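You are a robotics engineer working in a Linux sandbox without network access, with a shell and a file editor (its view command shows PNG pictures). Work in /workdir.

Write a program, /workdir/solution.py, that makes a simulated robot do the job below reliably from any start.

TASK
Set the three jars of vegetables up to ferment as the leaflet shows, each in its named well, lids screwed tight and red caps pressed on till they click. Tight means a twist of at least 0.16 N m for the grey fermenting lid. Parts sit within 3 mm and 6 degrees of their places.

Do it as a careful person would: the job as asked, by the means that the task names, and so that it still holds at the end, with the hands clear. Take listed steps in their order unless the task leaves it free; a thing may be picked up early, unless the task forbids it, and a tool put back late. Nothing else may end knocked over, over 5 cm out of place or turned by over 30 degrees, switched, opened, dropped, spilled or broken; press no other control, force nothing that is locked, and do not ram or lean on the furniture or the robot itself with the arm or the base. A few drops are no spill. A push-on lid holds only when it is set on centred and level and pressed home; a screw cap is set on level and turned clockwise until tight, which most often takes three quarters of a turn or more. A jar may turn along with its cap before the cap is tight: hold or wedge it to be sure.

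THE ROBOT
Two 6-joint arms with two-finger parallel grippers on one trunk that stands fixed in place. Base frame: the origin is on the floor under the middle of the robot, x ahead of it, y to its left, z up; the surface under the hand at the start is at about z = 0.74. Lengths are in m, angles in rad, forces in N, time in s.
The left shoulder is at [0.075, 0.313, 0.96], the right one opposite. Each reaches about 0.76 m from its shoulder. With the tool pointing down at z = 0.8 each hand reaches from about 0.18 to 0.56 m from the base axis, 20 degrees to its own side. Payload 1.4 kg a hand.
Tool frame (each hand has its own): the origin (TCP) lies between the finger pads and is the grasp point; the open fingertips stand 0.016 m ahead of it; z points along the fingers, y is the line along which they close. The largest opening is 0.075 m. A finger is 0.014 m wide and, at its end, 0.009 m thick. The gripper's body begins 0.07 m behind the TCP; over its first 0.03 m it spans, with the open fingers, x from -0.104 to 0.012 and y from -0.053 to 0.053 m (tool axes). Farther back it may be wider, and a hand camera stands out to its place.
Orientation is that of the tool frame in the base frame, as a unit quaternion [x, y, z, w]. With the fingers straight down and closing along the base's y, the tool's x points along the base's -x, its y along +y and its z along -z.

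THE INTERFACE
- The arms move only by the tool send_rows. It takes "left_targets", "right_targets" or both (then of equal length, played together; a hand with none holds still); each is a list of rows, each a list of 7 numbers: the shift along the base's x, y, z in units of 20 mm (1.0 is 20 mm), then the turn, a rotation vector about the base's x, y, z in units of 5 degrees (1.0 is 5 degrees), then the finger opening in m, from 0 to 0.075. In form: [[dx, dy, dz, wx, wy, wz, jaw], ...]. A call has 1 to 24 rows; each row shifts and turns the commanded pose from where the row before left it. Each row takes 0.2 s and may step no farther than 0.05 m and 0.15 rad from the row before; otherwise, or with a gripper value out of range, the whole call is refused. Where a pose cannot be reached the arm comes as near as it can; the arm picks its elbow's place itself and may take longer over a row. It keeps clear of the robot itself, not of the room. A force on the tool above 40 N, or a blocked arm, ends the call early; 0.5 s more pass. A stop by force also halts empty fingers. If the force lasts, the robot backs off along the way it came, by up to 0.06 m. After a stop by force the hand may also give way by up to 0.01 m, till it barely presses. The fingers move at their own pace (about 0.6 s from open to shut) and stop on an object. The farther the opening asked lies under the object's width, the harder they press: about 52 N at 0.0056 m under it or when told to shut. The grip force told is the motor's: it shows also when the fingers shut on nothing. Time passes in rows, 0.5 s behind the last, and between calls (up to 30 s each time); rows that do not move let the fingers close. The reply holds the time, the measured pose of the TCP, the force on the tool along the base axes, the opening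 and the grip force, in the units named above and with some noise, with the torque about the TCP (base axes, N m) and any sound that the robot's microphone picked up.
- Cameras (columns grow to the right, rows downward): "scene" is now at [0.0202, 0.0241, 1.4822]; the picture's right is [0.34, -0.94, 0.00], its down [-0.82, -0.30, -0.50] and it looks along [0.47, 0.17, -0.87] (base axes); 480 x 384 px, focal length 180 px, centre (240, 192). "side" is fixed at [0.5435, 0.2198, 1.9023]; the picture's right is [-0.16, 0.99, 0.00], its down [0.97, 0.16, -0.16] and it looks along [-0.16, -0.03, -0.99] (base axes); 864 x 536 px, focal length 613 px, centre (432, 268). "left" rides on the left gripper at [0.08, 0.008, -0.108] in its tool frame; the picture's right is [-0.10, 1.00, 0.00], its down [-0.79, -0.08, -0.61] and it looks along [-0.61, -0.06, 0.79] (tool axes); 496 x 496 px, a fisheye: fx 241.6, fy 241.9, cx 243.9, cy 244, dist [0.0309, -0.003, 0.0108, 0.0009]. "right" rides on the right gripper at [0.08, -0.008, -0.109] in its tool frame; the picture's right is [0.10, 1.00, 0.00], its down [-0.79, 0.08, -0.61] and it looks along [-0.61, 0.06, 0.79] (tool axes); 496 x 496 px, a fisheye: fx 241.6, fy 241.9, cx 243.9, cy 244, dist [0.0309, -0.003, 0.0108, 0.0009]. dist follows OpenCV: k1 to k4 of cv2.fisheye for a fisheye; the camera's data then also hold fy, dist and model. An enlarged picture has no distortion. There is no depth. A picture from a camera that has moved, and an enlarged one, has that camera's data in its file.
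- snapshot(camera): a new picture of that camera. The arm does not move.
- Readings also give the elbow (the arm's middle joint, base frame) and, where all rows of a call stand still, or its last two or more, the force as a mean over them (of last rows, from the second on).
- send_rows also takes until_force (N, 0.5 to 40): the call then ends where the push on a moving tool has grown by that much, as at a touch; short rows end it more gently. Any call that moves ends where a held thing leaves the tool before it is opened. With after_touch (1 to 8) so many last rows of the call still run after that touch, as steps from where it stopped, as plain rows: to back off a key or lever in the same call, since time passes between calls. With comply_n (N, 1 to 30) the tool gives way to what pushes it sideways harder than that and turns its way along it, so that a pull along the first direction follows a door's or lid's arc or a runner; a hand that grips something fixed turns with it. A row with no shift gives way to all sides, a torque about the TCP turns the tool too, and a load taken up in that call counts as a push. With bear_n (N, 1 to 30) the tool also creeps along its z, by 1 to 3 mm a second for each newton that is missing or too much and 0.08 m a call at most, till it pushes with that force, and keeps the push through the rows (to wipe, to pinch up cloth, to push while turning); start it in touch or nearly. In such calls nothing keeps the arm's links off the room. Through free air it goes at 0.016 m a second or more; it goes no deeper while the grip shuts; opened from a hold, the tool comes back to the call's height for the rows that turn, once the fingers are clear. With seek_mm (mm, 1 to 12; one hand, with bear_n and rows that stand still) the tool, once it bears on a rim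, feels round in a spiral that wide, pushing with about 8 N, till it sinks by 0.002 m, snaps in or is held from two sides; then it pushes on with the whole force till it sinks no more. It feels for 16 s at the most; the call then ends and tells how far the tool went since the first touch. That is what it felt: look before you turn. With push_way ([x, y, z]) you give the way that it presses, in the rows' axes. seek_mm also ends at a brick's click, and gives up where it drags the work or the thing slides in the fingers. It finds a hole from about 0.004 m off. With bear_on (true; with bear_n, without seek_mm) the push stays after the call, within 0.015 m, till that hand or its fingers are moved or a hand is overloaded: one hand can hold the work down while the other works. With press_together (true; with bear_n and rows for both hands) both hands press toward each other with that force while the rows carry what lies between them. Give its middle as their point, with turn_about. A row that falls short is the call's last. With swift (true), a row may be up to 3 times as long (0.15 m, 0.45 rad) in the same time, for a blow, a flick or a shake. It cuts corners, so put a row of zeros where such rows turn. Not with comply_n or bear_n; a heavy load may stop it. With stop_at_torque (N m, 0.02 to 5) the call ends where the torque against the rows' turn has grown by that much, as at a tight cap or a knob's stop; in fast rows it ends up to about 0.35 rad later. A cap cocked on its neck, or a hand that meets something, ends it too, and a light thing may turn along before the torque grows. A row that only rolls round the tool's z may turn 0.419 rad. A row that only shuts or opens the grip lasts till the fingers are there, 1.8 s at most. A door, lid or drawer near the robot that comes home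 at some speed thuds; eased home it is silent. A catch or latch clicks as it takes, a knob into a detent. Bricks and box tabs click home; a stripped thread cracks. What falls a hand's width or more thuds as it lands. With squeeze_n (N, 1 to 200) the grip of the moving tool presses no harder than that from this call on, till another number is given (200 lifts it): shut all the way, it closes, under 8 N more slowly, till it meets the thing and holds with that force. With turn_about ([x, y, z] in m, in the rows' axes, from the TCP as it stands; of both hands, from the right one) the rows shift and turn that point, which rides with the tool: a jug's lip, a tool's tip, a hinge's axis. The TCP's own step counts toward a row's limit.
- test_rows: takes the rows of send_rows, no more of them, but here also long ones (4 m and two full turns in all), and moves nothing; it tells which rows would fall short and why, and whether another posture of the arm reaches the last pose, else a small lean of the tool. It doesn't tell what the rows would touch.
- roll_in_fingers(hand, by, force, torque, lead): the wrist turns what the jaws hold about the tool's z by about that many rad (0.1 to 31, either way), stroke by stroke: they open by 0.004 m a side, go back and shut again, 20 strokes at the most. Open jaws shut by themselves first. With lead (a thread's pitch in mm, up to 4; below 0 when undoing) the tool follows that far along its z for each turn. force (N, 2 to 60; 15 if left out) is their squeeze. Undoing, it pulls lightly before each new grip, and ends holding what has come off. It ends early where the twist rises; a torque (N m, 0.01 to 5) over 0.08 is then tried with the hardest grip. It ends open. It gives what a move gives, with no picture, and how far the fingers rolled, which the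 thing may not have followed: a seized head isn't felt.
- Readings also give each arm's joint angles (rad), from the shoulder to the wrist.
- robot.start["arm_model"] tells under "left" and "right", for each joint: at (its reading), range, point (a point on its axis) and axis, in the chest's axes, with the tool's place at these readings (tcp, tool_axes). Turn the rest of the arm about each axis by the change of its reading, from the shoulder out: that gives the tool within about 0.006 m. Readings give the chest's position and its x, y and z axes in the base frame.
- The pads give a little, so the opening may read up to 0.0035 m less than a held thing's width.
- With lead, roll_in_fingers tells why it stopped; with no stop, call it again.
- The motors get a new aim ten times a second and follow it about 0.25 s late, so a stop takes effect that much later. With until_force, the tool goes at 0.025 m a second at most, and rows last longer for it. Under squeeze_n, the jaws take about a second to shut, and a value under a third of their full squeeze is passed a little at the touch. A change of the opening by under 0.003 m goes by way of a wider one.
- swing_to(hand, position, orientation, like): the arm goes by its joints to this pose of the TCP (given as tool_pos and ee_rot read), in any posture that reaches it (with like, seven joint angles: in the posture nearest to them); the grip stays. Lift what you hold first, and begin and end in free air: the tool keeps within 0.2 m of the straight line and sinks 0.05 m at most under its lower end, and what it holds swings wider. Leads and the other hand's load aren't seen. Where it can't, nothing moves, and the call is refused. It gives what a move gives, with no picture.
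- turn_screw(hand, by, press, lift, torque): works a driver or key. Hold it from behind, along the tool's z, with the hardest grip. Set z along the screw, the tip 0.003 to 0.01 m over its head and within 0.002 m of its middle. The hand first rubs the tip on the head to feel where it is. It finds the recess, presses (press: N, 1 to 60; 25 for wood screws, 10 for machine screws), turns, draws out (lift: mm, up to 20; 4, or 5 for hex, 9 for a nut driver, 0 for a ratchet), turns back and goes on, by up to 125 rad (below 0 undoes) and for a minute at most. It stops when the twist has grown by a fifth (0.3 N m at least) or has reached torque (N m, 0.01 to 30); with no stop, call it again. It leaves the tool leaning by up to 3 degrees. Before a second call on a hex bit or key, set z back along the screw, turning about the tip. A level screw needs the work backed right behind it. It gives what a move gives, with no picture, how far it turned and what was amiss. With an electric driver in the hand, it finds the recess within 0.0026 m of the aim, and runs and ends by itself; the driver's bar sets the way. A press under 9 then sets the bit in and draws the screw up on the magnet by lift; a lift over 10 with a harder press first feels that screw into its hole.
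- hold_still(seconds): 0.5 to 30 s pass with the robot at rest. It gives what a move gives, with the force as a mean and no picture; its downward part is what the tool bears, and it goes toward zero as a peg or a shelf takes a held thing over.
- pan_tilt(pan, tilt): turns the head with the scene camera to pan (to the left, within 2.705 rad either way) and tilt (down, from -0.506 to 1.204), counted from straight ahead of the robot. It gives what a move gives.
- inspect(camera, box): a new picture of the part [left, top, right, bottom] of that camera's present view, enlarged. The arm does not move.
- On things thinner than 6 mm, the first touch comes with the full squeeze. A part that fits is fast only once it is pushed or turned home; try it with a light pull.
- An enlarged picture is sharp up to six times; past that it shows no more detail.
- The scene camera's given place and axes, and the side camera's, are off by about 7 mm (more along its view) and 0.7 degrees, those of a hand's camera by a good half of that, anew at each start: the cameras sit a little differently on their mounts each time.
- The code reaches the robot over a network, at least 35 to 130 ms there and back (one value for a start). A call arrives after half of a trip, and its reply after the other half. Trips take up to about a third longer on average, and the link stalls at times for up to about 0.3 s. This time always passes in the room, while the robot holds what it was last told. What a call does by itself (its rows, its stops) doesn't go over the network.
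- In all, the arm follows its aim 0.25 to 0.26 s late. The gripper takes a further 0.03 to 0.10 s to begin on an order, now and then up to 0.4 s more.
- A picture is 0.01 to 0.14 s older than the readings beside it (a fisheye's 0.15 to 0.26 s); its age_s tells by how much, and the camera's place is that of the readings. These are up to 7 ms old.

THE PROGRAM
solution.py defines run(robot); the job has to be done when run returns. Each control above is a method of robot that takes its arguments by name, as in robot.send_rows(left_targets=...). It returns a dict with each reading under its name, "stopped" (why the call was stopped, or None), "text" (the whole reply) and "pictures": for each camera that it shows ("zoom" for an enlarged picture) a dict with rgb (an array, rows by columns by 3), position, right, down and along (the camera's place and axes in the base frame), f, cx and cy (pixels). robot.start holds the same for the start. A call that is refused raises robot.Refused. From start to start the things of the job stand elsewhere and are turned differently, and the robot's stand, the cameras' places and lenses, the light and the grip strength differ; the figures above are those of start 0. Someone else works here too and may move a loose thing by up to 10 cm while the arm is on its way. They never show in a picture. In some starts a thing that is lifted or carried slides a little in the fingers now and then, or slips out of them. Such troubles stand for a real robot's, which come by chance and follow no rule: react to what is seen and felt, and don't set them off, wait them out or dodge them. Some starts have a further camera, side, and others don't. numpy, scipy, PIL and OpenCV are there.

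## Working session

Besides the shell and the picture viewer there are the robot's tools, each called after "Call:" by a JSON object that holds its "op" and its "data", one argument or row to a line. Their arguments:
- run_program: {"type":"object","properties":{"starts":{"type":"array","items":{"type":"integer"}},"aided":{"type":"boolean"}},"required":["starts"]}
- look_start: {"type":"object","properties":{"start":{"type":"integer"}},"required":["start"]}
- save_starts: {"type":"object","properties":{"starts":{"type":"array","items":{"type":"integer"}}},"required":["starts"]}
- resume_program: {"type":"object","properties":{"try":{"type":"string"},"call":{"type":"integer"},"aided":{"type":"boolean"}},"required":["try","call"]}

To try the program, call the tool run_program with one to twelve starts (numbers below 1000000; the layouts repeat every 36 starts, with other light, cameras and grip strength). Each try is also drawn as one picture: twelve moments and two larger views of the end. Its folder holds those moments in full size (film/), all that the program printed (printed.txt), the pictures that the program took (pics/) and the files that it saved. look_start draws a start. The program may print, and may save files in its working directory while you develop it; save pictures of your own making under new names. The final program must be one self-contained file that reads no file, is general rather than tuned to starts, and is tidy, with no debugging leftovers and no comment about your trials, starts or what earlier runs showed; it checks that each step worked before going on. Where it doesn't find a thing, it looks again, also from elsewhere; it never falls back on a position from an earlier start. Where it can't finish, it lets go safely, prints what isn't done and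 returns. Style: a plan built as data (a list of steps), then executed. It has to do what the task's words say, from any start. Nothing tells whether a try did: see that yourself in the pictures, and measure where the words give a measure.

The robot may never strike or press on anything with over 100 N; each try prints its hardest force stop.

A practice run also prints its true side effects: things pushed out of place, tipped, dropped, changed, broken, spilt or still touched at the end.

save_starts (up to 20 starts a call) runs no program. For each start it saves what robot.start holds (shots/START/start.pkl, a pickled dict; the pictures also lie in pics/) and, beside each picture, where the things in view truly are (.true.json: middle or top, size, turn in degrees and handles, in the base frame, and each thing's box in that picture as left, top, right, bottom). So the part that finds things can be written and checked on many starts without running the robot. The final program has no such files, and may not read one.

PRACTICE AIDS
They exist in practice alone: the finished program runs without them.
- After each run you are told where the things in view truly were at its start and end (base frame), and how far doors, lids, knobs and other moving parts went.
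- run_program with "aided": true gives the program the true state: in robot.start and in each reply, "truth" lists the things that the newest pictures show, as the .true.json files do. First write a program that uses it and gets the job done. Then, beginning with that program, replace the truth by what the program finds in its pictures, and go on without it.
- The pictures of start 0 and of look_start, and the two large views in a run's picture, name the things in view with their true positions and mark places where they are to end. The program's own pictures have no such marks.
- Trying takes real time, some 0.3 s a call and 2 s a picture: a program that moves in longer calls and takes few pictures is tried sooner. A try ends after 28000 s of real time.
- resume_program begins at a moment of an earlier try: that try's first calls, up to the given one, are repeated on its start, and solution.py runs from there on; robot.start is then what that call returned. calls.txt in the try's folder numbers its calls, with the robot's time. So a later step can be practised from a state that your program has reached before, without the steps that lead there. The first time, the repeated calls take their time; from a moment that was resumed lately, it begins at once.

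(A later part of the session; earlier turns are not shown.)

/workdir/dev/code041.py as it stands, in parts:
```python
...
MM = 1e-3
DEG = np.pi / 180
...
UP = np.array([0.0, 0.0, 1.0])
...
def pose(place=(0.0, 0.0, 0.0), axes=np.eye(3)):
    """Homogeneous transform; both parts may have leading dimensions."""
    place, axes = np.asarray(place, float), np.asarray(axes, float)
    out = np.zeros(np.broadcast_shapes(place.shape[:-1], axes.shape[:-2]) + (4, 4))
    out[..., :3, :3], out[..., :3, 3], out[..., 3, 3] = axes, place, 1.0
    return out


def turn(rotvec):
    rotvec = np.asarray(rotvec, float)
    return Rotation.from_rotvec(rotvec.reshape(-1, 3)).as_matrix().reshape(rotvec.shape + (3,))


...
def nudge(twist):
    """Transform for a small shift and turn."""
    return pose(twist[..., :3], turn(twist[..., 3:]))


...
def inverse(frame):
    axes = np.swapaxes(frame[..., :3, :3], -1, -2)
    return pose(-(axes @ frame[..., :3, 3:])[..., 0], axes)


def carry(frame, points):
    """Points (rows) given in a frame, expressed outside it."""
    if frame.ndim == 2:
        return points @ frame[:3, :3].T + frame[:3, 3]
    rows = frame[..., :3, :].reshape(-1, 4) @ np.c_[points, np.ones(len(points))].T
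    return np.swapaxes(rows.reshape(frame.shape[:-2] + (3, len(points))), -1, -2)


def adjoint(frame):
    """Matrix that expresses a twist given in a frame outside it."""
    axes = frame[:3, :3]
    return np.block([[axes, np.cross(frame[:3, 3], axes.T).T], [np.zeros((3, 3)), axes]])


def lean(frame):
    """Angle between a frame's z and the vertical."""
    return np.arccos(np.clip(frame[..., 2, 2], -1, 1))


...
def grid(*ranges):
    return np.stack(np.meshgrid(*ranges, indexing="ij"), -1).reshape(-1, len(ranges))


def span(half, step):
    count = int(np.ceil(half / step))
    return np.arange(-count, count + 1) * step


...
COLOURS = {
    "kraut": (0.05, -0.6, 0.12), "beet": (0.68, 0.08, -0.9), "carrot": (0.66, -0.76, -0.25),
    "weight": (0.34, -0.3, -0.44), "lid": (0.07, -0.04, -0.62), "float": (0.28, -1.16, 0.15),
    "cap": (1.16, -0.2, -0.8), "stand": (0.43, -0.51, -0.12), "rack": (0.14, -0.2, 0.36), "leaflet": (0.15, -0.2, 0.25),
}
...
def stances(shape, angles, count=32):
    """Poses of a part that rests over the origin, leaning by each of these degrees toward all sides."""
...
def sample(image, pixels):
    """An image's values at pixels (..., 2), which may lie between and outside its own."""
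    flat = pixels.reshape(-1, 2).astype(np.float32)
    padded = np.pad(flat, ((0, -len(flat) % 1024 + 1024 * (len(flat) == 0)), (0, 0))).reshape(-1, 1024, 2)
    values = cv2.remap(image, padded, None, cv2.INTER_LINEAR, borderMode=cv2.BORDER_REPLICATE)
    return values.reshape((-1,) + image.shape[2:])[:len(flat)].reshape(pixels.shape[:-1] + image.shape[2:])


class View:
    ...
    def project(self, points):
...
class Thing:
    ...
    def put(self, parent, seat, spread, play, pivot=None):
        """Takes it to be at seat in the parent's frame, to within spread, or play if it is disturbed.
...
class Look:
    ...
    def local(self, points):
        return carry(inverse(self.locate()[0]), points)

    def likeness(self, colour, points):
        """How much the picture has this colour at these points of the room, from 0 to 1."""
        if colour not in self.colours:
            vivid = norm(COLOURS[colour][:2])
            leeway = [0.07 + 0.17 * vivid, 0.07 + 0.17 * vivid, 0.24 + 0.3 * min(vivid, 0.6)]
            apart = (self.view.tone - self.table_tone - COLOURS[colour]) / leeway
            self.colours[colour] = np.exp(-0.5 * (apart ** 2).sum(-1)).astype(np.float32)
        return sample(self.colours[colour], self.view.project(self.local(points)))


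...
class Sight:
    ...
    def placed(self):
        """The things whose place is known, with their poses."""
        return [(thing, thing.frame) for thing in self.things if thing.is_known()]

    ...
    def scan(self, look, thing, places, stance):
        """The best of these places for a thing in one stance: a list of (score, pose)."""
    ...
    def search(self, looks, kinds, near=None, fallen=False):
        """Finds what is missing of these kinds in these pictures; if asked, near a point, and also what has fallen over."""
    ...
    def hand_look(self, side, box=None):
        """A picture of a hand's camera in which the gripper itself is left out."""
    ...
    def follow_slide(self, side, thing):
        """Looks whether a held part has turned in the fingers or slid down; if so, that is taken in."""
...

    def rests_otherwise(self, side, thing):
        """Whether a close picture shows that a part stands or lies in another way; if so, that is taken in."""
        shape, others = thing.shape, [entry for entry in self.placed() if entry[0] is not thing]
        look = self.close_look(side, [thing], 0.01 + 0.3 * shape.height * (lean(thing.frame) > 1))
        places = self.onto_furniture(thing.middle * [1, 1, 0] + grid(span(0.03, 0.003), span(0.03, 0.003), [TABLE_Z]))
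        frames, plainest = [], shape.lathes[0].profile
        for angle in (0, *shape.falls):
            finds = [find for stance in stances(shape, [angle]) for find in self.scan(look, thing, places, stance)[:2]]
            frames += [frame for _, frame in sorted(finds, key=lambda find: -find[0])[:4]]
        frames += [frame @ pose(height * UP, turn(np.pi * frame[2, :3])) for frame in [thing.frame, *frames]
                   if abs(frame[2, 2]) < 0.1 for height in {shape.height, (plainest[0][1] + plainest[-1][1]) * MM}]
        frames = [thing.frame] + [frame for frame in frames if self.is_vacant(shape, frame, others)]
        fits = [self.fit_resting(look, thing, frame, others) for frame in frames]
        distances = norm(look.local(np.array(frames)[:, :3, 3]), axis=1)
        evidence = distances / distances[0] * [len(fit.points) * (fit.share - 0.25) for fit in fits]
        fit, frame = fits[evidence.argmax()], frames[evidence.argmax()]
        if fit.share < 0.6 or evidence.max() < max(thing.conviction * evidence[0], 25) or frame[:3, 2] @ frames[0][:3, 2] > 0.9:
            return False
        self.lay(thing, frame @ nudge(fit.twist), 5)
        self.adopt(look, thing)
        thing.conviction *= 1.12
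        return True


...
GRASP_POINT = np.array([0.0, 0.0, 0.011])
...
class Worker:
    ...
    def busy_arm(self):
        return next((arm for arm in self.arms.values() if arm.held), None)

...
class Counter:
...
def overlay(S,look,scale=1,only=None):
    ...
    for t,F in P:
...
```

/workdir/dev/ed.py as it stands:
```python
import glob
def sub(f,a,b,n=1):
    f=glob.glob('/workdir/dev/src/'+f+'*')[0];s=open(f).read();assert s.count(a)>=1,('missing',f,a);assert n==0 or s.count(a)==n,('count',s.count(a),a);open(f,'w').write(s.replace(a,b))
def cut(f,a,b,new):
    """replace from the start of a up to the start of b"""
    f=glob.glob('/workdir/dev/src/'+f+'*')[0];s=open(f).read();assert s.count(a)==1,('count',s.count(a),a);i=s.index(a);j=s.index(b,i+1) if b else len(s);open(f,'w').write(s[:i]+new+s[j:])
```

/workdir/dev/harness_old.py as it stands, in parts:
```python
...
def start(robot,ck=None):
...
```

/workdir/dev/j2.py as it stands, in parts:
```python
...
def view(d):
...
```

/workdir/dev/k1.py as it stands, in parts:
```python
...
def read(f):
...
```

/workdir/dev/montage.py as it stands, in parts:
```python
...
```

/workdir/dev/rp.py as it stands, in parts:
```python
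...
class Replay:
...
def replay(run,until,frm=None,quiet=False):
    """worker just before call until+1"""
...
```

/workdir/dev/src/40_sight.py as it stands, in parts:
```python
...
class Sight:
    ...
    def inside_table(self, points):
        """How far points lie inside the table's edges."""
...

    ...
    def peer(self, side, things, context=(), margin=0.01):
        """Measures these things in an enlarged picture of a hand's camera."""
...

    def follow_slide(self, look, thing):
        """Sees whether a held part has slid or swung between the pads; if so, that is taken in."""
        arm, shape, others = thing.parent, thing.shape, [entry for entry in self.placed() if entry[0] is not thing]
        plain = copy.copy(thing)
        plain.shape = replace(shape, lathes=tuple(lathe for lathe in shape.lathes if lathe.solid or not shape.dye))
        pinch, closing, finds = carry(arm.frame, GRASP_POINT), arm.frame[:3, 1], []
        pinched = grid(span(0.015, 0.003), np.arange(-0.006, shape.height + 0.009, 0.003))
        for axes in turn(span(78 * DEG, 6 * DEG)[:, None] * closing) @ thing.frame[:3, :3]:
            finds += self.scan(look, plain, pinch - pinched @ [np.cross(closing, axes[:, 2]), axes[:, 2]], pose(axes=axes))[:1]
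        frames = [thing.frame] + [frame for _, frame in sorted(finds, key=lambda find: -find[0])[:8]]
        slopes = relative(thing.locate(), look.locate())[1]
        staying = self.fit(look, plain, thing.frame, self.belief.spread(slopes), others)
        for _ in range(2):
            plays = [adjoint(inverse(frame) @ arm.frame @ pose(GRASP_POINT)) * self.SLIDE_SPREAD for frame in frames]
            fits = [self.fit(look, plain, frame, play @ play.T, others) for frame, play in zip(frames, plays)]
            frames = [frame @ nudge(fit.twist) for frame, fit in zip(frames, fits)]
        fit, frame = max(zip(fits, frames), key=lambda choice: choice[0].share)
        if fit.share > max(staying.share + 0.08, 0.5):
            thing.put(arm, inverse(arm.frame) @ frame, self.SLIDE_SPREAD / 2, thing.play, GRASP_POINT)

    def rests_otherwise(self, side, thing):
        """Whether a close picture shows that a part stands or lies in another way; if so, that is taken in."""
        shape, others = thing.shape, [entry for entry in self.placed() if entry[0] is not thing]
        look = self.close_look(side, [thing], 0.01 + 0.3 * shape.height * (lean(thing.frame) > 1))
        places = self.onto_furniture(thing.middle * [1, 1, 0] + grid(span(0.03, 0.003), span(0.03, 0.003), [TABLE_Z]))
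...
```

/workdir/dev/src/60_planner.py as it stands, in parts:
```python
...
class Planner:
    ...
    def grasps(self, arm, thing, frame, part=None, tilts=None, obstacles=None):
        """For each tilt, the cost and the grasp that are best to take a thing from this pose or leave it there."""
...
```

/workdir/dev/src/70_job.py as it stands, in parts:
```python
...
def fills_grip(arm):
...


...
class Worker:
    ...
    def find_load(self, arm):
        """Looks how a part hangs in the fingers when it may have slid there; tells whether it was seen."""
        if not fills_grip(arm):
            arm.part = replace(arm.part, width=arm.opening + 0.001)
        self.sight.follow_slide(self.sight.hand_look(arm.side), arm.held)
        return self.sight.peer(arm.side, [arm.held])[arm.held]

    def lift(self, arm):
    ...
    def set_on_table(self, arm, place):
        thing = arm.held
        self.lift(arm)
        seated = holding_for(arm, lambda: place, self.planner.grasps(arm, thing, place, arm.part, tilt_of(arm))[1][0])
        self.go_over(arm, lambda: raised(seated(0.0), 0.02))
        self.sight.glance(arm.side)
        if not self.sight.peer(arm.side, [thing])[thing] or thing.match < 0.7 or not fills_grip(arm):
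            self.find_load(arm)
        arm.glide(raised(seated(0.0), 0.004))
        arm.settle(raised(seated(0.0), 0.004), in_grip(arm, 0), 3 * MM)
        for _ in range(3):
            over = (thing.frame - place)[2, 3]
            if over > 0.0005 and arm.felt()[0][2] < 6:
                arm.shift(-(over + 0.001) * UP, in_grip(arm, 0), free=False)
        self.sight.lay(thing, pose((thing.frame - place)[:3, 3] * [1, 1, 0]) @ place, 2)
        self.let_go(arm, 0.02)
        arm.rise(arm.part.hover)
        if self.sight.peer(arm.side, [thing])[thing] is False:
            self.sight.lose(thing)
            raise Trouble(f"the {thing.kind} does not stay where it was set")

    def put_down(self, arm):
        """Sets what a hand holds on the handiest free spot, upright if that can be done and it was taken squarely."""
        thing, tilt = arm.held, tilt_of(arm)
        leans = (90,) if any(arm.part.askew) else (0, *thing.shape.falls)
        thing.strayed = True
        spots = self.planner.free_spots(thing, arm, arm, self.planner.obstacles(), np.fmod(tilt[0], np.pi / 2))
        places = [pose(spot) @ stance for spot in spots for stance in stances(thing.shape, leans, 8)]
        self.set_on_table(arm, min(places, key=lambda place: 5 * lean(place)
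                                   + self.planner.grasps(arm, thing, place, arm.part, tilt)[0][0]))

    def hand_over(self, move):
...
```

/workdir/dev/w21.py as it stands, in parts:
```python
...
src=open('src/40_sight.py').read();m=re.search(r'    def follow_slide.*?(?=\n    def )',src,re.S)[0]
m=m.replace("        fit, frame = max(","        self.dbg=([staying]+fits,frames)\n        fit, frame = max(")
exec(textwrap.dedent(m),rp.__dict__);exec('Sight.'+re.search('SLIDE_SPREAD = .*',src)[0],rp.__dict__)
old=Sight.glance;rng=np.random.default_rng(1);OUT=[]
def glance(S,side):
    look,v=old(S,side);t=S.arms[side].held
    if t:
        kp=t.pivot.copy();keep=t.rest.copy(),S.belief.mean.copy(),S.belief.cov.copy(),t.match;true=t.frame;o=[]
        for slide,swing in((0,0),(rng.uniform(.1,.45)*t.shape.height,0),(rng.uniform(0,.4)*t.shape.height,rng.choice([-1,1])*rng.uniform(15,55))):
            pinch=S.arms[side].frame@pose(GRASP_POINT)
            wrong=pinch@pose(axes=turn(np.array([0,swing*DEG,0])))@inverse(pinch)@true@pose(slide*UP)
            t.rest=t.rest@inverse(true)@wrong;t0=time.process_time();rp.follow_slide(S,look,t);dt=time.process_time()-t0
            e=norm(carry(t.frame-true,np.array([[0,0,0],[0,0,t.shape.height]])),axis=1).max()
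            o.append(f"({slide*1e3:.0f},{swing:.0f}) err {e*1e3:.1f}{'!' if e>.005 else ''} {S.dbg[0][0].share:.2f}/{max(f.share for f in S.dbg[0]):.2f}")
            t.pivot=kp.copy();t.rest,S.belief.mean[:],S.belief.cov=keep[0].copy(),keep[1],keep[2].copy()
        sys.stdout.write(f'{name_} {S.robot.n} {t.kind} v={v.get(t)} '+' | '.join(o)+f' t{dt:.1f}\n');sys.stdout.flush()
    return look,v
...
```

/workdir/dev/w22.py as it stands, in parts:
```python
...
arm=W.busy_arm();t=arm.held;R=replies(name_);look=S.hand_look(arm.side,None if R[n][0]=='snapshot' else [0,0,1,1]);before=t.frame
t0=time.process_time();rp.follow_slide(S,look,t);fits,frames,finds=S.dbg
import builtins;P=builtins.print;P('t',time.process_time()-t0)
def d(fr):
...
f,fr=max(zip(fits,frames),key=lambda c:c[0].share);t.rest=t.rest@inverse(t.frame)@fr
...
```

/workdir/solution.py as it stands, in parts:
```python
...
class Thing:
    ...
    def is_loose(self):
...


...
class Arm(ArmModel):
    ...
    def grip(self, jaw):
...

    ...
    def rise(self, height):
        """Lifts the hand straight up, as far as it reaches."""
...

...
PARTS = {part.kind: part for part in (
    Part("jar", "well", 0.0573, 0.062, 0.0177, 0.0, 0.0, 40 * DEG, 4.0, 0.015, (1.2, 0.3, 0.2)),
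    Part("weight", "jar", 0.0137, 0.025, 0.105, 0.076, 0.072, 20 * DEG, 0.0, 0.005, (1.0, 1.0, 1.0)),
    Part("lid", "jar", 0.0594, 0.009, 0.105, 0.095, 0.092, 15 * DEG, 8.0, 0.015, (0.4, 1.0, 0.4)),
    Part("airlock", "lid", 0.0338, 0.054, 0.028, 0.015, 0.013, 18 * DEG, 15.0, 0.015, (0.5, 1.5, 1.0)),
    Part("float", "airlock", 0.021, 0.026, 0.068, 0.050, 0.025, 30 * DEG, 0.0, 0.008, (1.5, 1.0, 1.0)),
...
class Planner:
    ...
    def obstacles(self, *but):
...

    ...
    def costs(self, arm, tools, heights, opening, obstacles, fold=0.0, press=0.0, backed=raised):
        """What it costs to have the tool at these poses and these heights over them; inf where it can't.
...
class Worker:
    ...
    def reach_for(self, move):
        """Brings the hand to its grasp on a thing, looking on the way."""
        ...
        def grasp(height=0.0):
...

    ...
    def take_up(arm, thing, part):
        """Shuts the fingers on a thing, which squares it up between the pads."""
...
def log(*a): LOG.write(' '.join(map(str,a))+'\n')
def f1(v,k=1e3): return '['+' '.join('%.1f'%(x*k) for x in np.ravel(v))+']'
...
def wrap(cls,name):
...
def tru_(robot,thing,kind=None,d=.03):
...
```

View /workdir/dev/m.png

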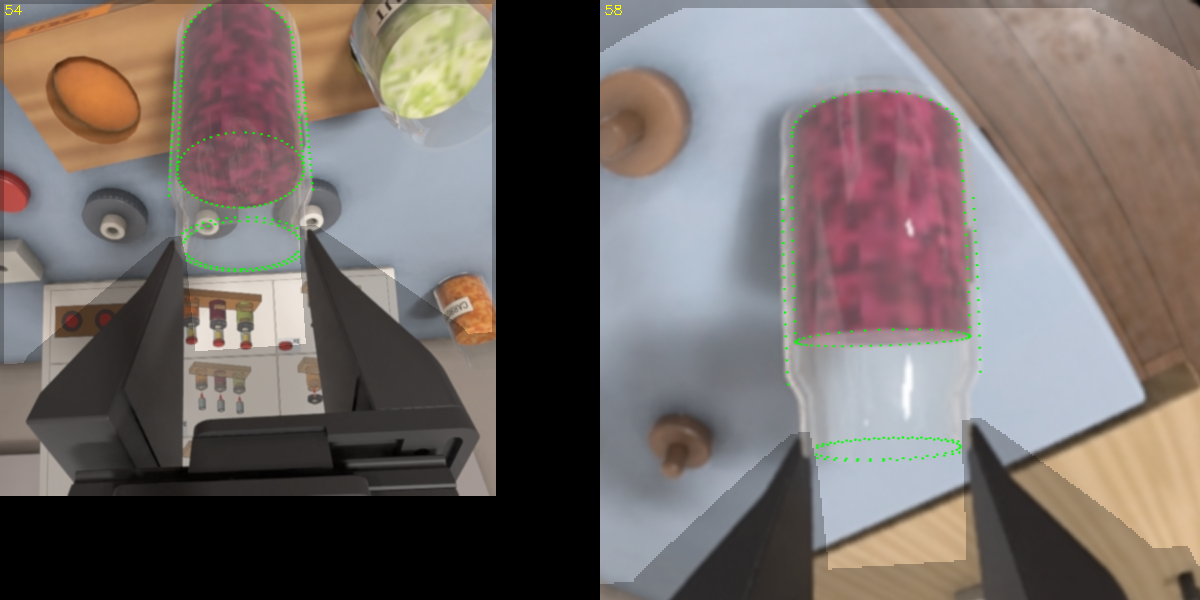

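```bash
cd /workdir/dev; cat > /tmp/e.py <<'E'
from ed import *
cut('40','    def follow_slide(self, look, thing):','    def rests_otherwise(','''    def follow_slide(self, look, thing):
        """Sees whether a held part has slid or swung between the pads; if so, that is taken in."""
        arm, shape, others = thing.parent, thing.shape, [entry for entry in self.placed() if entry[0] is not thing]
        before, pinch, plain = thing.frame, arm.frame @ pose(GRASP_POINT), copy.copy(thing)
        plain.shape = replace(shape, lathes=tuple(lathe for lathe in shape.lathes if lathe.solid or not shape.dye))

        def fitted(frame, spread):
            """How well the part's plain outline and then its whole one fit near this pose, and where."""
            play, merit = adjoint(inverse(frame) @ pinch) * spread, 0.0
            for model in (plain, thing):
                fit = self.fit(look, model, frame, play @ play.T, others)
                frame, merit = frame @ nudge(fit.twist), merit + fit.share / 2
            return merit - 0.08 * lean(inverse(before) @ frame) - 3 * norm(carry(inverse(frame), pinch[:3, 3])[:2]), frame

        frames, pinched = [before], grid(span(0.012, 0.002), np.arange(-0.004, shape.height + 0.008, 0.002))
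        for axes in turn(span(72 * DEG, 6 * DEG)[:, None] * pinch[:3, 1]) @ before[:3, :3]:
            places = pinch[:3, 3] - pinched @ [np.cross(pinch[:3, 1], axes[:, 2]), axes[:, 2]]
            frames += [frame for _, frame in self.scan(look, plain, places, pose(axes=axes))[:1]]
        finds = sorted((fitted(frame, self.SLIDE_SPREAD) for frame in frames), key=lambda find: -find[0])
        merit, frame = max((fitted(frame, self.SLIDE_SPREAD) for _, frame in finds[:4]), key=lambda find: find[0])
        if merit > max(fitted(before, self.SLIDE_SPREAD / 4)[0] + 0.06, 0.4):
            thing.put(arm, inverse(arm.frame) @ frame, self.SLIDE_SPREAD / 2, thing.play, GRASP_POINT)

''')
s=open('w21.py').read()
s=s.replace('m=m.replace("        fit, frame = max(","        self.dbg=([staying]+fits,frames)\\n        fit, frame = max(")','m=m.replace("        if merit > max(","        self.dbg=(fitted(before, self.SLIDE_SPREAD / 4)[0],merit)\\n        if merit > max(")')
s=s.replace("{S.dbg[0][0].share:.2f}/{max(f.share for f in S.dbg[0]):.2f}","{S.dbg[0]:.2f}/{S.dbg[1]:.2f}")
open('w21.py','w').write(s)
s=open('w22.py').read()
import re
s=re.sub(r'm=m.replace\(.*','m=m.replace("        if merit > max(","        self.dbg=(fitted(before, self.SLIDE_SPREAD / 4)[0],merit,frame,finds)\\\\n        if merit > max(")',s)
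s=s.replace("fits,frames,finds=S.dbg","m0,m1,fr1,finds=S.dbg")
s=re.sub(r"for f,fr in zip.*\n.*\n","P('stay %.2f best %.2f'%(m0,m1),d(fr1))\n",s).replace('[:8]','[:4]')
open('w22.py','w').write(s)
E
PYTHONPATH=.:$PYTHONPATH python /tmp/e.py
for n in 54 58; do python w22.py code041.py 041_start413 $n; done;  (python w21.py code041.py 041_start403 > /tmp/a.txt &  python w21.py code041.py 041_start404 > /tmp/b.txt; wait; cat /tmp/a.txt /tmp/b.txt | cut -c10-)
```

```text
t 6.027135733000001
0.72 lean 19 pinch[0.8 0.5 105.7]
0.71 lean 19 pinch[0.8 0.5 105.7]
0.62 lean 17 pinch[4.2 1.6 105.3]
0.62 lean 17 pinch[4.3 1.7 105.3]
stay 0.28 best 0.73 lean 19 pinch[0.7 0.5 105.7]
t 1.8650075940000002
0.67 lean 50 pinch[-4.2 -0.4 106.2]
0.60 lean 50 pinch[-4.1 -0.3 106.2]
0.52 lean 50 pinch[-4.1 -0.3 106.2]
0.49 lean 53 pinch[-9.9 -3.4 107.4]
stay 0.23 best 0.67 lean 50 pinch[-4.2 -0.3 106.2]
403 29 jar v=True (0,0) err 0.0 0.75/0.78 | (29,0) err 37.8! 0.73/0.80 | (40,-53) err 7.1! 0.33/0.70 t5.3
403 56 jar v=True (0,0) err 0.0 0.66/0.71 | (22,0) err 32.4! 0.45/0.66 | (18,-48) err 14.6! 0.26/0.44 t5.1
403 82 jar v=True (0,0) err 0.0 0.87/0.88 | (26,0) err 0.6 0.54/0.88 | (23,-45) err 0.6 0.28/0.81 t4.1
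403 106 weight v=True (0,0) err 0.0 0.89/0.92 | (8,0) err 2.2 0.57/0.92 | (4,-47) err 2.2 0.30/0.85 t1.9
403 131 weight v=True (0,0) err 0.0 0.95/0.94 | (6,0) err 0.9 0.74/0.94 | (5,31) err 2.3 0.39/0.91 t3.0
403 157 weight v=True (0,0) err 0.0 0.91/0.94 | (5,0) err 1.1 0.73/0.94 | (3,-45) err 1.2 0.55/0.88 t2.4
403 186 lid v=True (0,0) err 0.0 0.82/0.82 | (6,0) err 1.4 0.47/0.82 | (5,-53) err 1.4 0.19/0.74 t3.6
403 235 lid v=True (0,0) err 0.0 0.78/0.79 | (10,0) err 0.5 0.27/0.79 | (6,26) err 0.5 0.39/0.75 t3.6
403 283 lid v=True (0,0) err 0.0 0.87/0.87 | (4,0) err 4.3 0.85/0.87 | (11,-20) err 0.8 0.45/0.84 t3.5
403 332 airlock v=True (0,0) err 1.5 0.69/0.76 | (22,0) err 1.5 0.33/0.76 | (21,40) err 1.5 0.30/0.70 t4.7
403 364 airlock v=True (0,0) err 3.9 0.54/0.61 | (29,0) err 3.9 0.14/0.61 | (1,33) err 3.9 0.30/0.57 t5.8
403 391 airlock v=True (0,0) err 0.0 0.57/0.53 | (8,0) err 2.5 0.23/0.53 | (17,49) err 2.6 0.19/0.47 t5.8
403 417 float v=True (0,0) err 0.0 0.88/0.92 | (9,0) err 2.2 0.27/0.92 | (3,-35) err 2.1 0.21/0.88 t1.9
403 471 float v=True (0,0) err 0.0 0.82/0.87 | (8,0) err 4.0 0.14/0.84 | (9,21) err 13.7! 0.17/0.82 t2.2
403 502 float v=True (0,0) err 0.0 0.94/0.98 | (12,0) err 3.3 0.38/0.98 | (8,23) err 3.3 0.14/0.95 t2.0
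403 543 cap v=True (0,0) err 0.0 0.76/0.81 | (5,0) err 4.6 0.78/0.81 | (1,18) err 1.3 0.34/0.78 t3.0
403 568 cap v=True (0,0) err 0.0 0.80/0.81 | (5,0) err 0.8 0.56/0.81 | (4,34) err 1.1 0.31/0.77 t3.0
403 592 cap v=True (0,0) err 0.0 0.95/0.95 | (2,0) err 2.4 0.95/0.95 | (0,41) err 1.7 0.52/0.89 t1.5
403 617 cap v=True (0,0) err 0.0 0.99/0.99 | (4,0) err 4.2 0.99/0.98 | (4,24) err 0.1 0.43/0.95 t2.1
404 31 jar v=True (0,0) err 0.0 0.76/0.75 | (29,0) err 31.4! 0.61/0.73 | (40,-53) err 6.4! 0.19/0.63 t5.3
404 58 jar v=True (0,0) err 0.0 0.63/0.63 | (22,0) err 30.0! 0.50/0.69 | (18,-48) err 15.3! 0.44/0.56 t5.6
404 81 jar v=True (0,0) err 0.0 0.69/0.68 | (26,0) err 28.8! 0.66/0.73 | (23,-45) err 7.8! 0.27/0.60 t5.6
404 103 weight v=True (0,0) err 0.0 0.91/0.94 | (8,0) err 1.9 0.54/0.94 | (4,-47) err 1.9 0.12/0.88 t2.6
404 129 weight v=True (0,0) err 0.0 0.76/0.77 | (6,0) err 0.6 0.32/0.76 | (5,31) err 4.5 0.32/0.74 t2.7
404 150 weight v=True (0,0) err 0.0 0.97/0.95 | (5,0) err 0.7 0.55/0.95 | (3,-45) err 0.7 0.21/0.89 t3.1
404 176 lid v=True (0,0) err 0.0 0.90/0.89 | (6,0) err 0.5 0.69/0.89 | (5,-53) err 0.6 0.27/0.82 t4.0
404 228 lid v=True (0,0) err 0.0 0.91/0.91 | (10,0) err 0.2 0.45/0.91 | (6,26) err 0.2 0.38/0.87 t3.8
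404 283 lid v=True (0,0) err 0.0 0.77/0.78 | (4,0) err 4.3 0.78/0.78 | (11,-20) err 0.0 0.34/0.75 t4.0
404 306 lid v=True (0,0) err 0.0 0.92/0.92 | (9,0) err 0.2 0.43/0.92 | (9,40) err 0.2 0.21/0.87 t4.8
404 355 airlock v=True (0,0) err 0.0 0.66/0.66 | (29,0) err 0.1 0.17/0.66 | (1,33) err 0.2 0.22/0.62 t4.4
404 381 airlock v=True (0,0) err 0.0 0.67/0.66 | (8,0) err 2.1 0.34/0.67 | (17,49) err 1.9 0.23/0.60 t4.6
404 405 airlock v=True (0,0) err 0.0 0.64/0.65 | (21,0) err 11.8! 0.28/0.46 | (7,-35) err 12.7! 0.23/0.42 t3.5
404 426 airlock v=True (0,0) err 0.0 0.67/0.67 | (19,0) err 0.4 0.35/0.67 | (20,21) err 0.4 0.29/0.64 t3.8
404 448 float v=True (0,0) err 0.0 0.99/0.99 | (12,0) err 0.5 0.27/0.99 | (8,23) err 3.8 0.37/0.96 t2.2
404 470 float v=True (0,0) err 0.0 0.96/0.96 | (11,0) err 3.1 0.41/0.96 | (2,18) err 3.0 0.48/0.94 t2.0
404 496 float v=True (0,0) err 0.0 0.99/0.99 | (12,0) err 1.2 0.16/0.99 | (10,34) err 1.5 0.28/0.94 t2.2
404 517 float v=True (0,0) err 0.0 0.91/0.92 | (6,0) err 0.8 0.38/0.92 | (0,41) err 7.4! 0.19/0.86 t2.3
404 536 cap v=True (0,0) err 0.0 0.98/0.98 | (4,0) err 4.2 0.98/0.98 | (4,24) err 0.9 0.43/0.95 t2.6
404 559 cap v=True (0,0) err 0.0 0.93/0.96 | (4,0) err 3.9 0.94/0.96 | (4,-54) err 0.4 0.46/0.89 t2.3
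404 581 cap v=True (0,0) err 0.0 0.95/0.95 | (2,0) err 1.8 0.95/0.95 | (2,-32) err 0.7 0.62/0.91 t2.4
```

```bash
cd /workdir/dev; cat > /tmp/e.py <<'E'
from ed import *
sub('40','''    def likeness(self, colour, points):
        """How much the picture has this colour at these points of the room, from 0 to 1."""
        if colour not in self.colours:
            vivid = norm(COLOURS[colour][:2])
            leeway = [0.07 + 0.17 * vivid, 0.07 + 0.17 * vivid, 0.24 + 0.3 * min(vivid, 0.6)]
            apart = (self.view.tone - self.table_tone - COLOURS[colour]) / leeway
            self.colours[colour] = np.exp(-0.5 * (apart ** 2).sum(-1)).astype(np.float32)
        return sample(self.colours[colour], self.view.project(self.local(points)))
''','''    def coloured(self, colour):
        """How much each pixel has this colour, from 0 to 1."""
        if colour not in self.colours:
            vivid = norm(COLOURS[colour][:2])
            leeway = [0.07 + 0.17 * vivid, 0.07 + 0.17 * vivid, 0.24 + 0.3 * min(vivid, 0.6)]
            apart = (self.view.tone - self.table_tone - COLOURS[colour]) / leeway
            self.colours[colour] = np.exp(-0.5 * (apart ** 2).sum(-1)).astype(np.float32)
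        return self.colours[colour]

    def likeness(self, colour, points):
        """How much the picture has this colour at these points of the room."""
        return sample(self.coloured(colour), self.view.project(self.local(points)))

    def contrast(self, colour, points):
        """How much more the picture has this colour just inside the hull of these points of the room than just outside."""
        hull = cv2.convexHull(self.view.project(self.local(points)).round().astype(np.int32))
        inside = cv2.fillConvexPoly(np.zeros_like(self.view.open), hull, 1)
        band = cv2.polylines(np.zeros_like(inside), [hull], True, 1, 12) & self.view.open
        inner, outer = ((self.coloured(colour) > 0.2)[band * side > 0].sum() for side in (inside, 1 - inside))
        return 2 * (inner - outer) / max(band.sum(), 1)
''')
sub('40','''                frame, merit = frame @ nudge(fit.twist), merit + fit.share / 2
''','''                frame, merit = frame @ nudge(fit.twist), merit + fit.share / 2
                if model is plain and shape.dye and len(fit.points):
                    merit += 0.4 * look.contrast(thing.colour, carry(frame, fit.points))
''')
for w in('w21.py','w22.py'):
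    s=open(w).read()
    s=s.replace("exec(textwrap.dedent(m),rp.__dict__);","exec(textwrap.dedent(m),rp.__dict__);exec(re.search(r'class Look:.*?(?=@dataclass)',src,re.S)[0],rp.__dict__);")
    open(w,'w').write(s)
E
PYTHONPATH=.:$PYTHONPATH python /tmp/e.py
for n in 54 58; do python w22.py code041.py 041_start413 $n; done;  (python w21.py code041.py 041_start403 160 > /tmp/a.txt &  python w21.py code041.py 041_start404 160 > /tmp/b.txt; wait; cat /tmp/a.txt /tmp/b.txt | cut -c10-)
```

```text
t 6.996448293
0.83 lean 19 pinch[0.8 0.5 105.7]
0.83 lean 19 pinch[0.8 0.5 105.7]
0.74 lean 17 pinch[4.2 1.6 105.3]
0.74 lean 17 pinch[4.3 1.7 105.3]
stay 0.34 best 0.85 lean 19 pinch[0.7 0.4 105.7]
t 3.131053953
0.82 lean 50 pinch[-4.2 -0.4 106.2]
0.68 lean 53 pinch[-9.9 -3.4 107.4]
0.67 lean 50 pinch[-4.1 -0.3 106.2]
0.66 lean 50 pinch[-4.1 -0.3 106.2]
stay 0.23 best 0.81 lean 50 pinch[-4.2 -0.3 106.2]
403 29 jar v=True (0,0) err 0.0 0.96/0.95 | (29,0) err 0.1 0.84/0.95 | (40,-53) err 0.1 0.36/0.88 t4.8
403 56 jar v=True (0,0) err 0.0 0.66/0.67 | (22,0) err 32.4! 0.48/0.67 | (18,-48) err 33.0! 0.27/0.48 t5.7
403 82 jar v=True (0,0) err 0.0 0.93/0.93 | (26,0) err 0.6 0.57/0.93 | (23,-45) err 0.6 0.33/0.87 t4.3
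403 106 weight v=True (0,0) err 0.0 1.17/1.19 | (8,0) err 2.2 0.62/1.19 | (4,-47) err 2.2 0.26/1.12 t2.7
403 131 weight v=True (0,0) err 0.0 1.20/1.18 | (6,0) err 0.9 0.96/1.19 | (5,31) err 2.2 0.50/1.16 t3.2
403 157 weight v=True (0,0) err 0.0 1.14/1.17 | (5,0) err 1.1 0.95/1.17 | (3,-45) err 1.2 0.46/1.11 t2.3
404 31 jar v=True (0,0) err 0.0 0.99/0.98 | (29,0) err 6.4! 0.72/0.89 | (40,-53) err 6.4! 0.20/0.82 t6.1
404 58 jar v=True (0,0) err 0.0 0.63/0.67 | (22,0) err 30.0! 0.48/0.68 | (18,-48) err 15.3! 0.45/0.60 t5.6
404 81 jar v=True (0,0) err 0.0 0.82/0.82 | (26,0) err 0.3 0.71/0.81 | (23,-45) err 36.4! 0.28/0.75 t6.0
404 103 weight v=True (0,0) err 0.0 1.21/1.24 | (8,0) err 1.9 0.65/1.24 | (4,-47) err 1.9 0.08/1.18 t2.8
404 129 weight v=True (0,0) err 0.0 1.03/1.04 | (6,0) err 0.6 0.46/1.03 | (5,31) err 1.2 0.42/0.99 t2.7
404 150 weight v=True (0,0) err 0.0 1.28/1.27 | (5,0) err 0.7 0.78/1.27 | (3,-45) err 0.7 0.19/1.20 t2.6
```

```bash
cd /workdir/dev; cat > w23.py <<'E'
import sys,os,re,textwrap,pickle
os.environ['CODE']=sys.argv[1]
import rp
from rp import *
rp.print=lambda *a:None
ims=[]
for a in sys.argv[2:]:
    name_,n=a.split(':');n=int(n)
    W=replay(name_,n-1,quiet=True);S=W.sight;S.robot=Counter(Replay(name_,n-1),n-1);rp.LOG=open(os.devnull,'w')
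    arm=W.busy_arm();t=arm.held;look=S.hand_look(arm.side);look.likeness(t.colour,t.frame[:3,3][None])
    im=overlay(S,look,1,[t]);c=cv2.cvtColor((look.colours[t.colour]*255).astype(np.uint8),cv2.COLOR_GRAY2BGR)
    ims.append(np.vstack([im[20:320,100:400],c[20:320,100:400]]))
    px=look.view.project(look.local(carry(t.frame,np.array(t.shape.dye)*MM)));sys.stdout.write(f'{t.colour} {np.median(sample(look.view.tone,px),0)-look.table_tone} {COLOURS[t.colour]}\n')
cv2.imwrite('m.png',cv2.resize(np.hstack(ims),None,fx=1.3,fy=1.3))
E
python w23.py code041.py 041_start403:56 041_start404:58 041_start404:81 041_start403:82
```

```text
beet [ 0.3378 -0.0616 -0.7043] (0.68, 0.08, -0.9)
beet [ 0.3781 -0.038  -0.7706] (0.68, 0.08, -0.9)
carrot [ 0.5528 -0.5641 -0.2447] (0.66, -0.76, -0.25)
carrot [ 0.4197 -0.3133 -0.3904] (0.66, -0.76, -0.25)
```

View /workdir/dev/m.png

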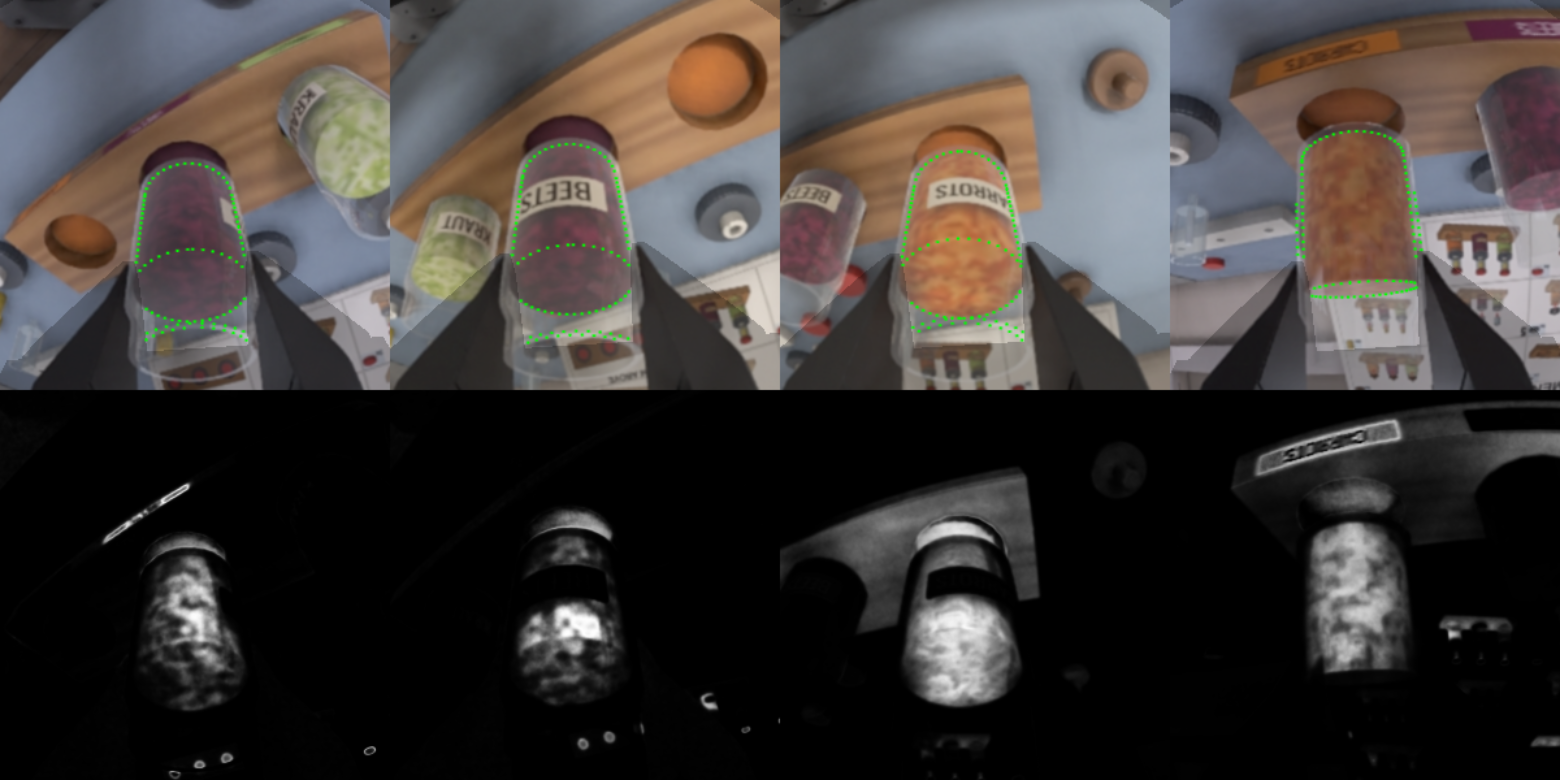

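```bash
cd /workdir/dev; cat > /tmp/e.py <<'E'
from ed import *
sub('40','merit - 0.08 * lean(inverse(before) @ frame)','merit - 0.2 * lean(inverse(before) @ frame)')
sub('40','self.SLIDE_SPREAD / 4)[0] + 0.06, 0.4)','self.SLIDE_SPREAD / 4)[0] + 0.13, 0.4)')
E
PYTHONPATH=.:$PYTHONPATH python /tmp/e.py
for n in 54 58; do python w22.py code041.py 041_start413 $n | tail -1; done;  (for s in 403 406 407 ; do python w21.py code041.py 041_start$s 100; done > /tmp/a.txt &  for s in 404 409 410; do python w21.py code041.py 041_start$s 100; done > /tmp/b.txt; wait; cat /tmp/a.txt /tmp/b.txt | cut -c10-)
```

```text
stay 0.33 best 0.81 lean 19 pinch[0.7 0.4 105.7]
stay 0.23 best 0.71 lean 50 pinch[-4.2 -0.3 106.2]
403 29 jar v=True (0,0) err 0.0 0.95/0.95 | (29,0) err 29.3! 0.84/0.95 | (40,-53) err 0.1 0.35/0.77 t4.7
403 56 jar v=True (0,0) err 0.0 0.66/0.67 | (22,0) err 32.4! 0.48/0.66 | (18,-48) err 33.0! 0.26/0.45 t5.7
403 82 jar v=True (0,0) err 0.0 0.93/0.93 | (26,0) err 0.6 0.56/0.93 | (23,-45) err 0.6 0.32/0.78 t3.5
406 33 jar v=True (0,0) err 0.0 0.86/0.85 | (29,0) err 29.3! 0.61/0.73 | (40,-53) err 43.1! 0.26/0.66 t4.7
406 60 jar v=True (0,0) err 0.0 0.68/0.71 | (22,0) err 1.3 0.54/0.71 | (18,-48) err 1.3 0.31/0.54 t5.4
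406 84 jar v=True (0,0) err 0.0 0.85/0.85 | (26,0) err 25.5! 0.70/0.79 | (23,-45) err 6.4! 0.24/0.58 t4.7
407 29 jar v=True (0,0) err 0.0 0.89/0.91 | (29,0) err 29.3! 0.81/0.91 | (40,-53) err 1.5 0.22/0.74 t3.8
407 51 jar v=True (0,0) err 0.0 0.77/0.78 | (22,0) err 27.9! 0.51/0.64 | (18,-48) err 32.0! 0.28/0.52 t5.1
407 79 jar v=True (0,0) err 0.0 0.93/0.93 | (26,0) err 0.2 0.66/0.93 | (23,-45) err 8.5! 0.35/0.53 t4.5
404 31 jar v=True (0,0) err 0.0 0.99/0.98 | (29,0) err 6.4! 0.72/0.89 | (40,-53) err 41.5! 0.19/0.71 t5.4
404 58 jar v=True (0,0) err 0.0 0.63/0.67 | (22,0) err 15.3! 0.48/0.67 | (18,-48) err 46.3! 0.45/0.50 t4.4
404 81 jar v=True (0,0) err 0.0 0.82/0.82 | (26,0) err 25.5! 0.71/0.81 | (23,-45) err 36.4! 0.28/0.73 t6.1
409 34 lid v=True (0,0) err 0.0 0.90/0.90 | (8,0) err 1.3 0.27/0.89 | (11,-53) err 1.3 0.06/0.72 t2.5
409 53 jar v=True (0,0) err 0.0 0.84/0.80 | (22,0) err 7.2! 0.57/0.80 | (18,-48) err 46.4! 0.44/0.61 t6.0
409 77 jar v=True (0,0) err 0.0 0.80/0.81 | (26,0) err 0.6 0.59/0.81 | (23,-45) err 8.1! 0.17/0.51 t3.3
410 29 jar v=True (0,0) err 0.0 1.04/1.05 | (29,0) err 0.4 0.80/1.05 | (40,-53) err 35.7! 0.22/0.76 t6.9
410 52 jar v=True (0,0) err 0.0 0.71/0.74 | (22,0) err 0.3 0.52/0.74 | (18,-48) err 0.4 0.29/0.58 t5.5
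410 81 jar v=True (0,0) err 0.0 0.76/0.76 | (26,0) err 25.5! 0.76/0.70 | (23,-45) err 41.6! 0.38/0.69 t5.4
```

```bash
cd /workdir/dev; cat > /tmp/e.py <<'E'
from ed import *
sub('70','''        if not fills_grip(arm):
            arm.part = replace(arm.part, width=arm.opening + 0.001)
        self.sight.follow_slide(self.sight.hand_look(arm.side), arm.held)
        return self.sight.peer(arm.side, [arm.held])[arm.held]
''','''        thing = arm.held
        if not fills_grip(arm):
            arm.part = replace(arm.part, width=arm.opening + 0.001)
            if lean(thing.frame) < 1:
                pinched = carry(inverse(thing.frame) @ arm.frame, GRASP_POINT)[2]
                thing.rest = thing.rest @ pose((pinched - thing.shape.height + 0.003) * UP)
        self.sight.follow_slide(self.sight.hand_look(arm.side), thing)
        return self.sight.peer(arm.side, [thing])[thing]
''')
sub('70','''        """Looks how a part hangs in the fingers when it may have slid there; tells whether it was seen."""''',
'''        """Looks how a part hangs in the fingers when it may have slid there; tells whether it was seen.

        One that no longer fills the grip has most likely slid to its very top.
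        """''')
sub('70','''        places = [pose(spot) @ stance for spot in spots for stance in stances(thing.shape, leans, 8)]
        self.set_on_table(arm, min(places, key=lambda place: 5 * lean(place)
                                   + self.planner.grasps(arm, thing, place, arm.part, tilt)[0][0]))
''','''
        def cost(place):
            spot = place[:3, 3]
            risk = 5 * lean(place) + 8 * max(0.12 - self.sight.inside_table(spot), 0) + norm((spot - thing.middle)[:2])
            return risk + self.planner.grasps(arm, thing, place, arm.part, tilt)[0][0]

        self.set_on_table(arm, min((pose(spot) @ stance for spot in spots for stance in stances(thing.shape, leans, 8)), key=cost))
''')
E
PYTHONPATH=.:$PYTHONPATH python /tmp/e.py; cat topple2.py; cat build.py; sed -n 120,200p harness.py; grep -n "TABLE_SIZE" src/00*
```

```text
ANG={'lid':(103,175),'cap':(103,175),'float':(150,178),'weight':(150,178)}
def topple(self,step,kind):
    S,P=self.sight,self.planner
    if step.tries>2 or any(t.strayed and not t.home for t in S.all(kind)): return
    rng=np.random.default_rng(int(abs(self.robot.start['left_tool_pos'][0])*1e5)+len(kind))
    ms=[];part=PARTS[kind];N=6000
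    for t in S.all(kind):
        if t.is_loose():
            for arm in self.arms.values():
                c,g=P.grasps(arm,t,t.frame);ok=np.nonzero(np.isfinite(c))[0]
                if not len(ok): continue
                for spot in P.free_spots(t,S.arms['left'],arm,P.obstacles(t))[:3]:
                    b=rng.choice(ok,N);ang=rng.uniform(*ANG[kind],N)*DEG
                    pl=pose(spot+rng.uniform(.04,.09,N)[:,None]*UP)@spin(rng.uniform(0,6.3,N))@pose(axes=turn(ang[:,None]*[0,1,0]))@spin(rng.uniform(0,6.3,N))@pose(-t.shape.height/2*UP)
                    c2=P.costs(arm,pl@g[b],np.array([0,.03]),WIDE_OPEN,P.obstacles(t))+c[b]*.5-ang*2+20*(pl[:,2,3]-.78)
                    i=c2.argmin();ms.append((Move(c2[i],arm,t,part,g[b[i]],pl[i]),g[b[i]]))
    m,g2=min(ms,key=lambda m:m[0].cost)
    if not np.isfinite(m.cost): log('CANNOT TOPPLE',kind);return
    self.pick(m);arm,t=m.arm,m.thing
    arm.rise(.04);self.go_over(arm,lambda:m.place@g2)
    arm.held=None;arm.grip(WIDE_OPEN);S.lose(t);step.done=True;arm.rise(.06)
    log('TOPPLED',kind,f1(t.last_seen),'lean %.0f'%(lean(m.place)/DEG))
    raise Trouble('toppled')
for _k in PARTS: setattr(Worker,'topple_'+_k,lambda s,st,k=_k:topple(s,st,k))
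@wrap(Planner,'best_move')
def _(old,s,things,base):
    if things[0].parent is not base and any(t.strayed for t in s.sight.all(things[0].kind)):
        things=[t for t in things if t.strayed]
        if not things: raise Trouble('fallen one not seen')
    return old(s,things,base)
VEG='beet'
def PLAN_FILTER(p):
    return [Step('look_round')]+[s for k in PARTS for s in [Step('topple_'+k)]*(k in('lid','cap'))+[Step('fit',k,VEG)]]
Worker.MOST_TRIES=5
import glob,sys
s=''.join(open(f).read().rstrip('\n')+'\n\n\n' for f in sorted(glob.glob('/workdir/dev/src/*.py'))).rstrip('\n')+'\n'
if len(sys.argv)>1 and sys.argv[1]!='final':
    s+=open('/workdir/dev/harness.py').read()+''.join(open(f).read() for f in sys.argv[2:])
open('/workdir/solution.py','w').write(s);compile(s,'solution.py','exec');print(len(s.split('\n')),'lines')
            if not isinstance(e,Trouble): log(traceback.format_exc())
            raise
def report(W):
    S=W.sight
    for v in VEGETABLES:
        o=[]
        for k in PARTS:
            t=W.sitting(k,v)
            if t:
                x,b=true_of(S,t),true_of(S,t.parent);r=inverse(t.parent.frame)@t.frame
                o.append(f"{k} est{f1(r[:3,3]-PARTS[k].seat*UP)}"+(f" true{f1(np.array(x['centre'])-b['centre'])} t{x['tilt']}" if x and b else ''))
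        log('END',v,' | '.join(o))
def run(robot):
    global LOG,DATA,PLAN
    LOG=open('log.txt','w',buffering=1);DATA=open('replies.pkl','wb');os.makedirs('ov',exist_ok=True)
    d=dict(robot.start);pickle.dump(d,open('start.pkl','wb'))
    import builtins;globals()['print']=lambda *a,**k:log('PRINT',*a)
    PLAN,worker=make_plan(),Worker(Counter(robot))
    PLAN=PLAN_FILTER(PLAN)
    try:
        HOOK(worker)
        while step:=worker.next_step(PLAN):
            worker.attempt(step)
            if time.time()-T0>WALL_LIMIT: log('WALL LIMIT');break
        worker.finish()
    except BaseException: log(traceback.format_exc());builtins.print('CRASH')
    dump((worker,PLAN),f'ck_{worker.robot.n:04d}.pkl');report(worker)
    undone=[str(step) for step in PLAN if step.kind and not worker.is_done(step)]
    log('UNDONE',undone,'calls',worker.robot.n,f'cpu {time.process_time():.0f} wall {time.time()-T0:.0f}');builtins.print('undone',len(undone))
PLAN_FILTER=lambda p:p
HOOK=lambda w:None
WALL_LIMIT=6000
@wrap(Worker,'hand_over')
def _(old,s,m):
    log('HANDOVER',m.thing.kind);r=old(s,m);log('HANDED');return r
@wrap(Planner,'meeting')
def _(old,s,a,b):
    fr,gr=old(s,a,b);log('  MEET',f1(fr[:3,3]),f1(fr[:3,2],1),'taker',f1(tilt_and_heading(gr),1/DEG),'giver',f1(tilt_and_heading(inverse(a.held.frame)@a.frame),1/DEG));return fr,gr
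@wrap(Sight,'rests_otherwise')
def _(old,s,side,t):
    o=[];m=s.fit_resting
    def fr(look,t,F,others):
        f=m(look,t,F,others);o.append((len(f.points)*(f.share-.25)*norm(look.local(F[:3,3]))/.2,lean(F)/DEG,f.share));return f
    s.fit_resting=fr
    try: r=old(s,side,t)
    finally: del s.fit_resting
    best={}
    for e in sorted(o[1:]): best[round(e[1])]=e
    x=true_of(s,t);log(f'  RESTS {s.robot.n}',t.kind,r,'now %.0f@%.0f/%.2f'%o[0],'|',' '.join('%.0f@%.0f/%.2f'%e for e in best.values()),'true tilt',x and x['tilt']);return r
@wrap(Worker,'drag')
def _(old,s,m):
    z=m.grasp[:3,2];log(f'DRAG {m.thing.kind} {m.arm.side} at{f1(m.thing.middle)} cost {m.cost:.2f} way {f1((m.place-m.thing.frame)[:3,3])}');r=old(s,m);log('DRAGGED to',f1(m.thing.middle));return r
19:TABLE_Z, TABLE_SIZE = 0.74, np.array([0.55, 1.17])
```

```bash
cd /workdir/dev; cat > slide.py <<'E'
SL={'jar':[(34,44),(12,22),(8,44)],'weight':[(1,4)],'lid':[(2,6)],'airlock':[(6,13)],'float':[(1,4)],'cap':[(1,3)]}
DONE=[]
@wrap(Worker,'pick')
def _(old,s,m):
    t=m.thing
    if t in DONE or m.part is not PARTS[t.kind] or not t.is_loose(): return old(s,m)
    k=sum(d.kind==t.kind for d in DONE);DONE.append(t)
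    rng=np.random.default_rng(int(abs(s.robot.start['left_tool_pos'][0])*1e5)+len(DONE))
    slide=rng.uniform(*SL[t.kind][k%len(SL[t.kind])])*MM;sw=rng.uniform(0,28)*rng.choice([-1,1])*DEG
    for swing in(sw,-sw,sw/2,-sw/2,0):
        g=pose(slide*UP)@m.grasp@pose(GRASP_POINT)@pose(axes=turn(np.array([0,swing,0])))@pose(-GRASP_POINT)
        if np.isfinite(s.planner.costs(m.arm,(t.frame@g)[None],np.array([0,.02,.04]),m.part.opening,s.planner.obstacles(t))[0]): break
    m2=replace(m,grasp=g);s.reach_for(m2);arm=m.arm;arm.grip(0.0)
    s.take_up(arm,t,replace(m.part,width=arm.opening+.001));arm.part=m.part
    arm.rise(.03+slide)
    t.rest=inverse(t.pivot)@inverse(m.grasp);s.fumbles=0;log(f'SLID {t.kind} {slide*1e3:.0f} swing {swing/DEG:.0f}')
@wrap(Sight,'follow_slide')
def _(old,s,look,t):
    a=t.frame;old(s,look,t);x=tru_(s.robot,t,d=.06)
    log(f"  FOLLOW {s.robot.n} {t.kind} moved {f1(t.middle-carry(a,t.shape.height/2*UP))} swung {lean(inverse(a)@t.frame)/DEG:.0f} now {f1(t.middle)} lean {lean(t.frame)/DEG:.0f} true {x}")
def PLAN_FILTER(p):
    return [x for x in p if x.action=='look_round' and x is p[0] or x.kind=='jar' or x.vegetable=='beet']
E
python build.py dev slide.py; cp ../solution.py code042.py; cp -r src src_042
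```

```text
2741 lines
```

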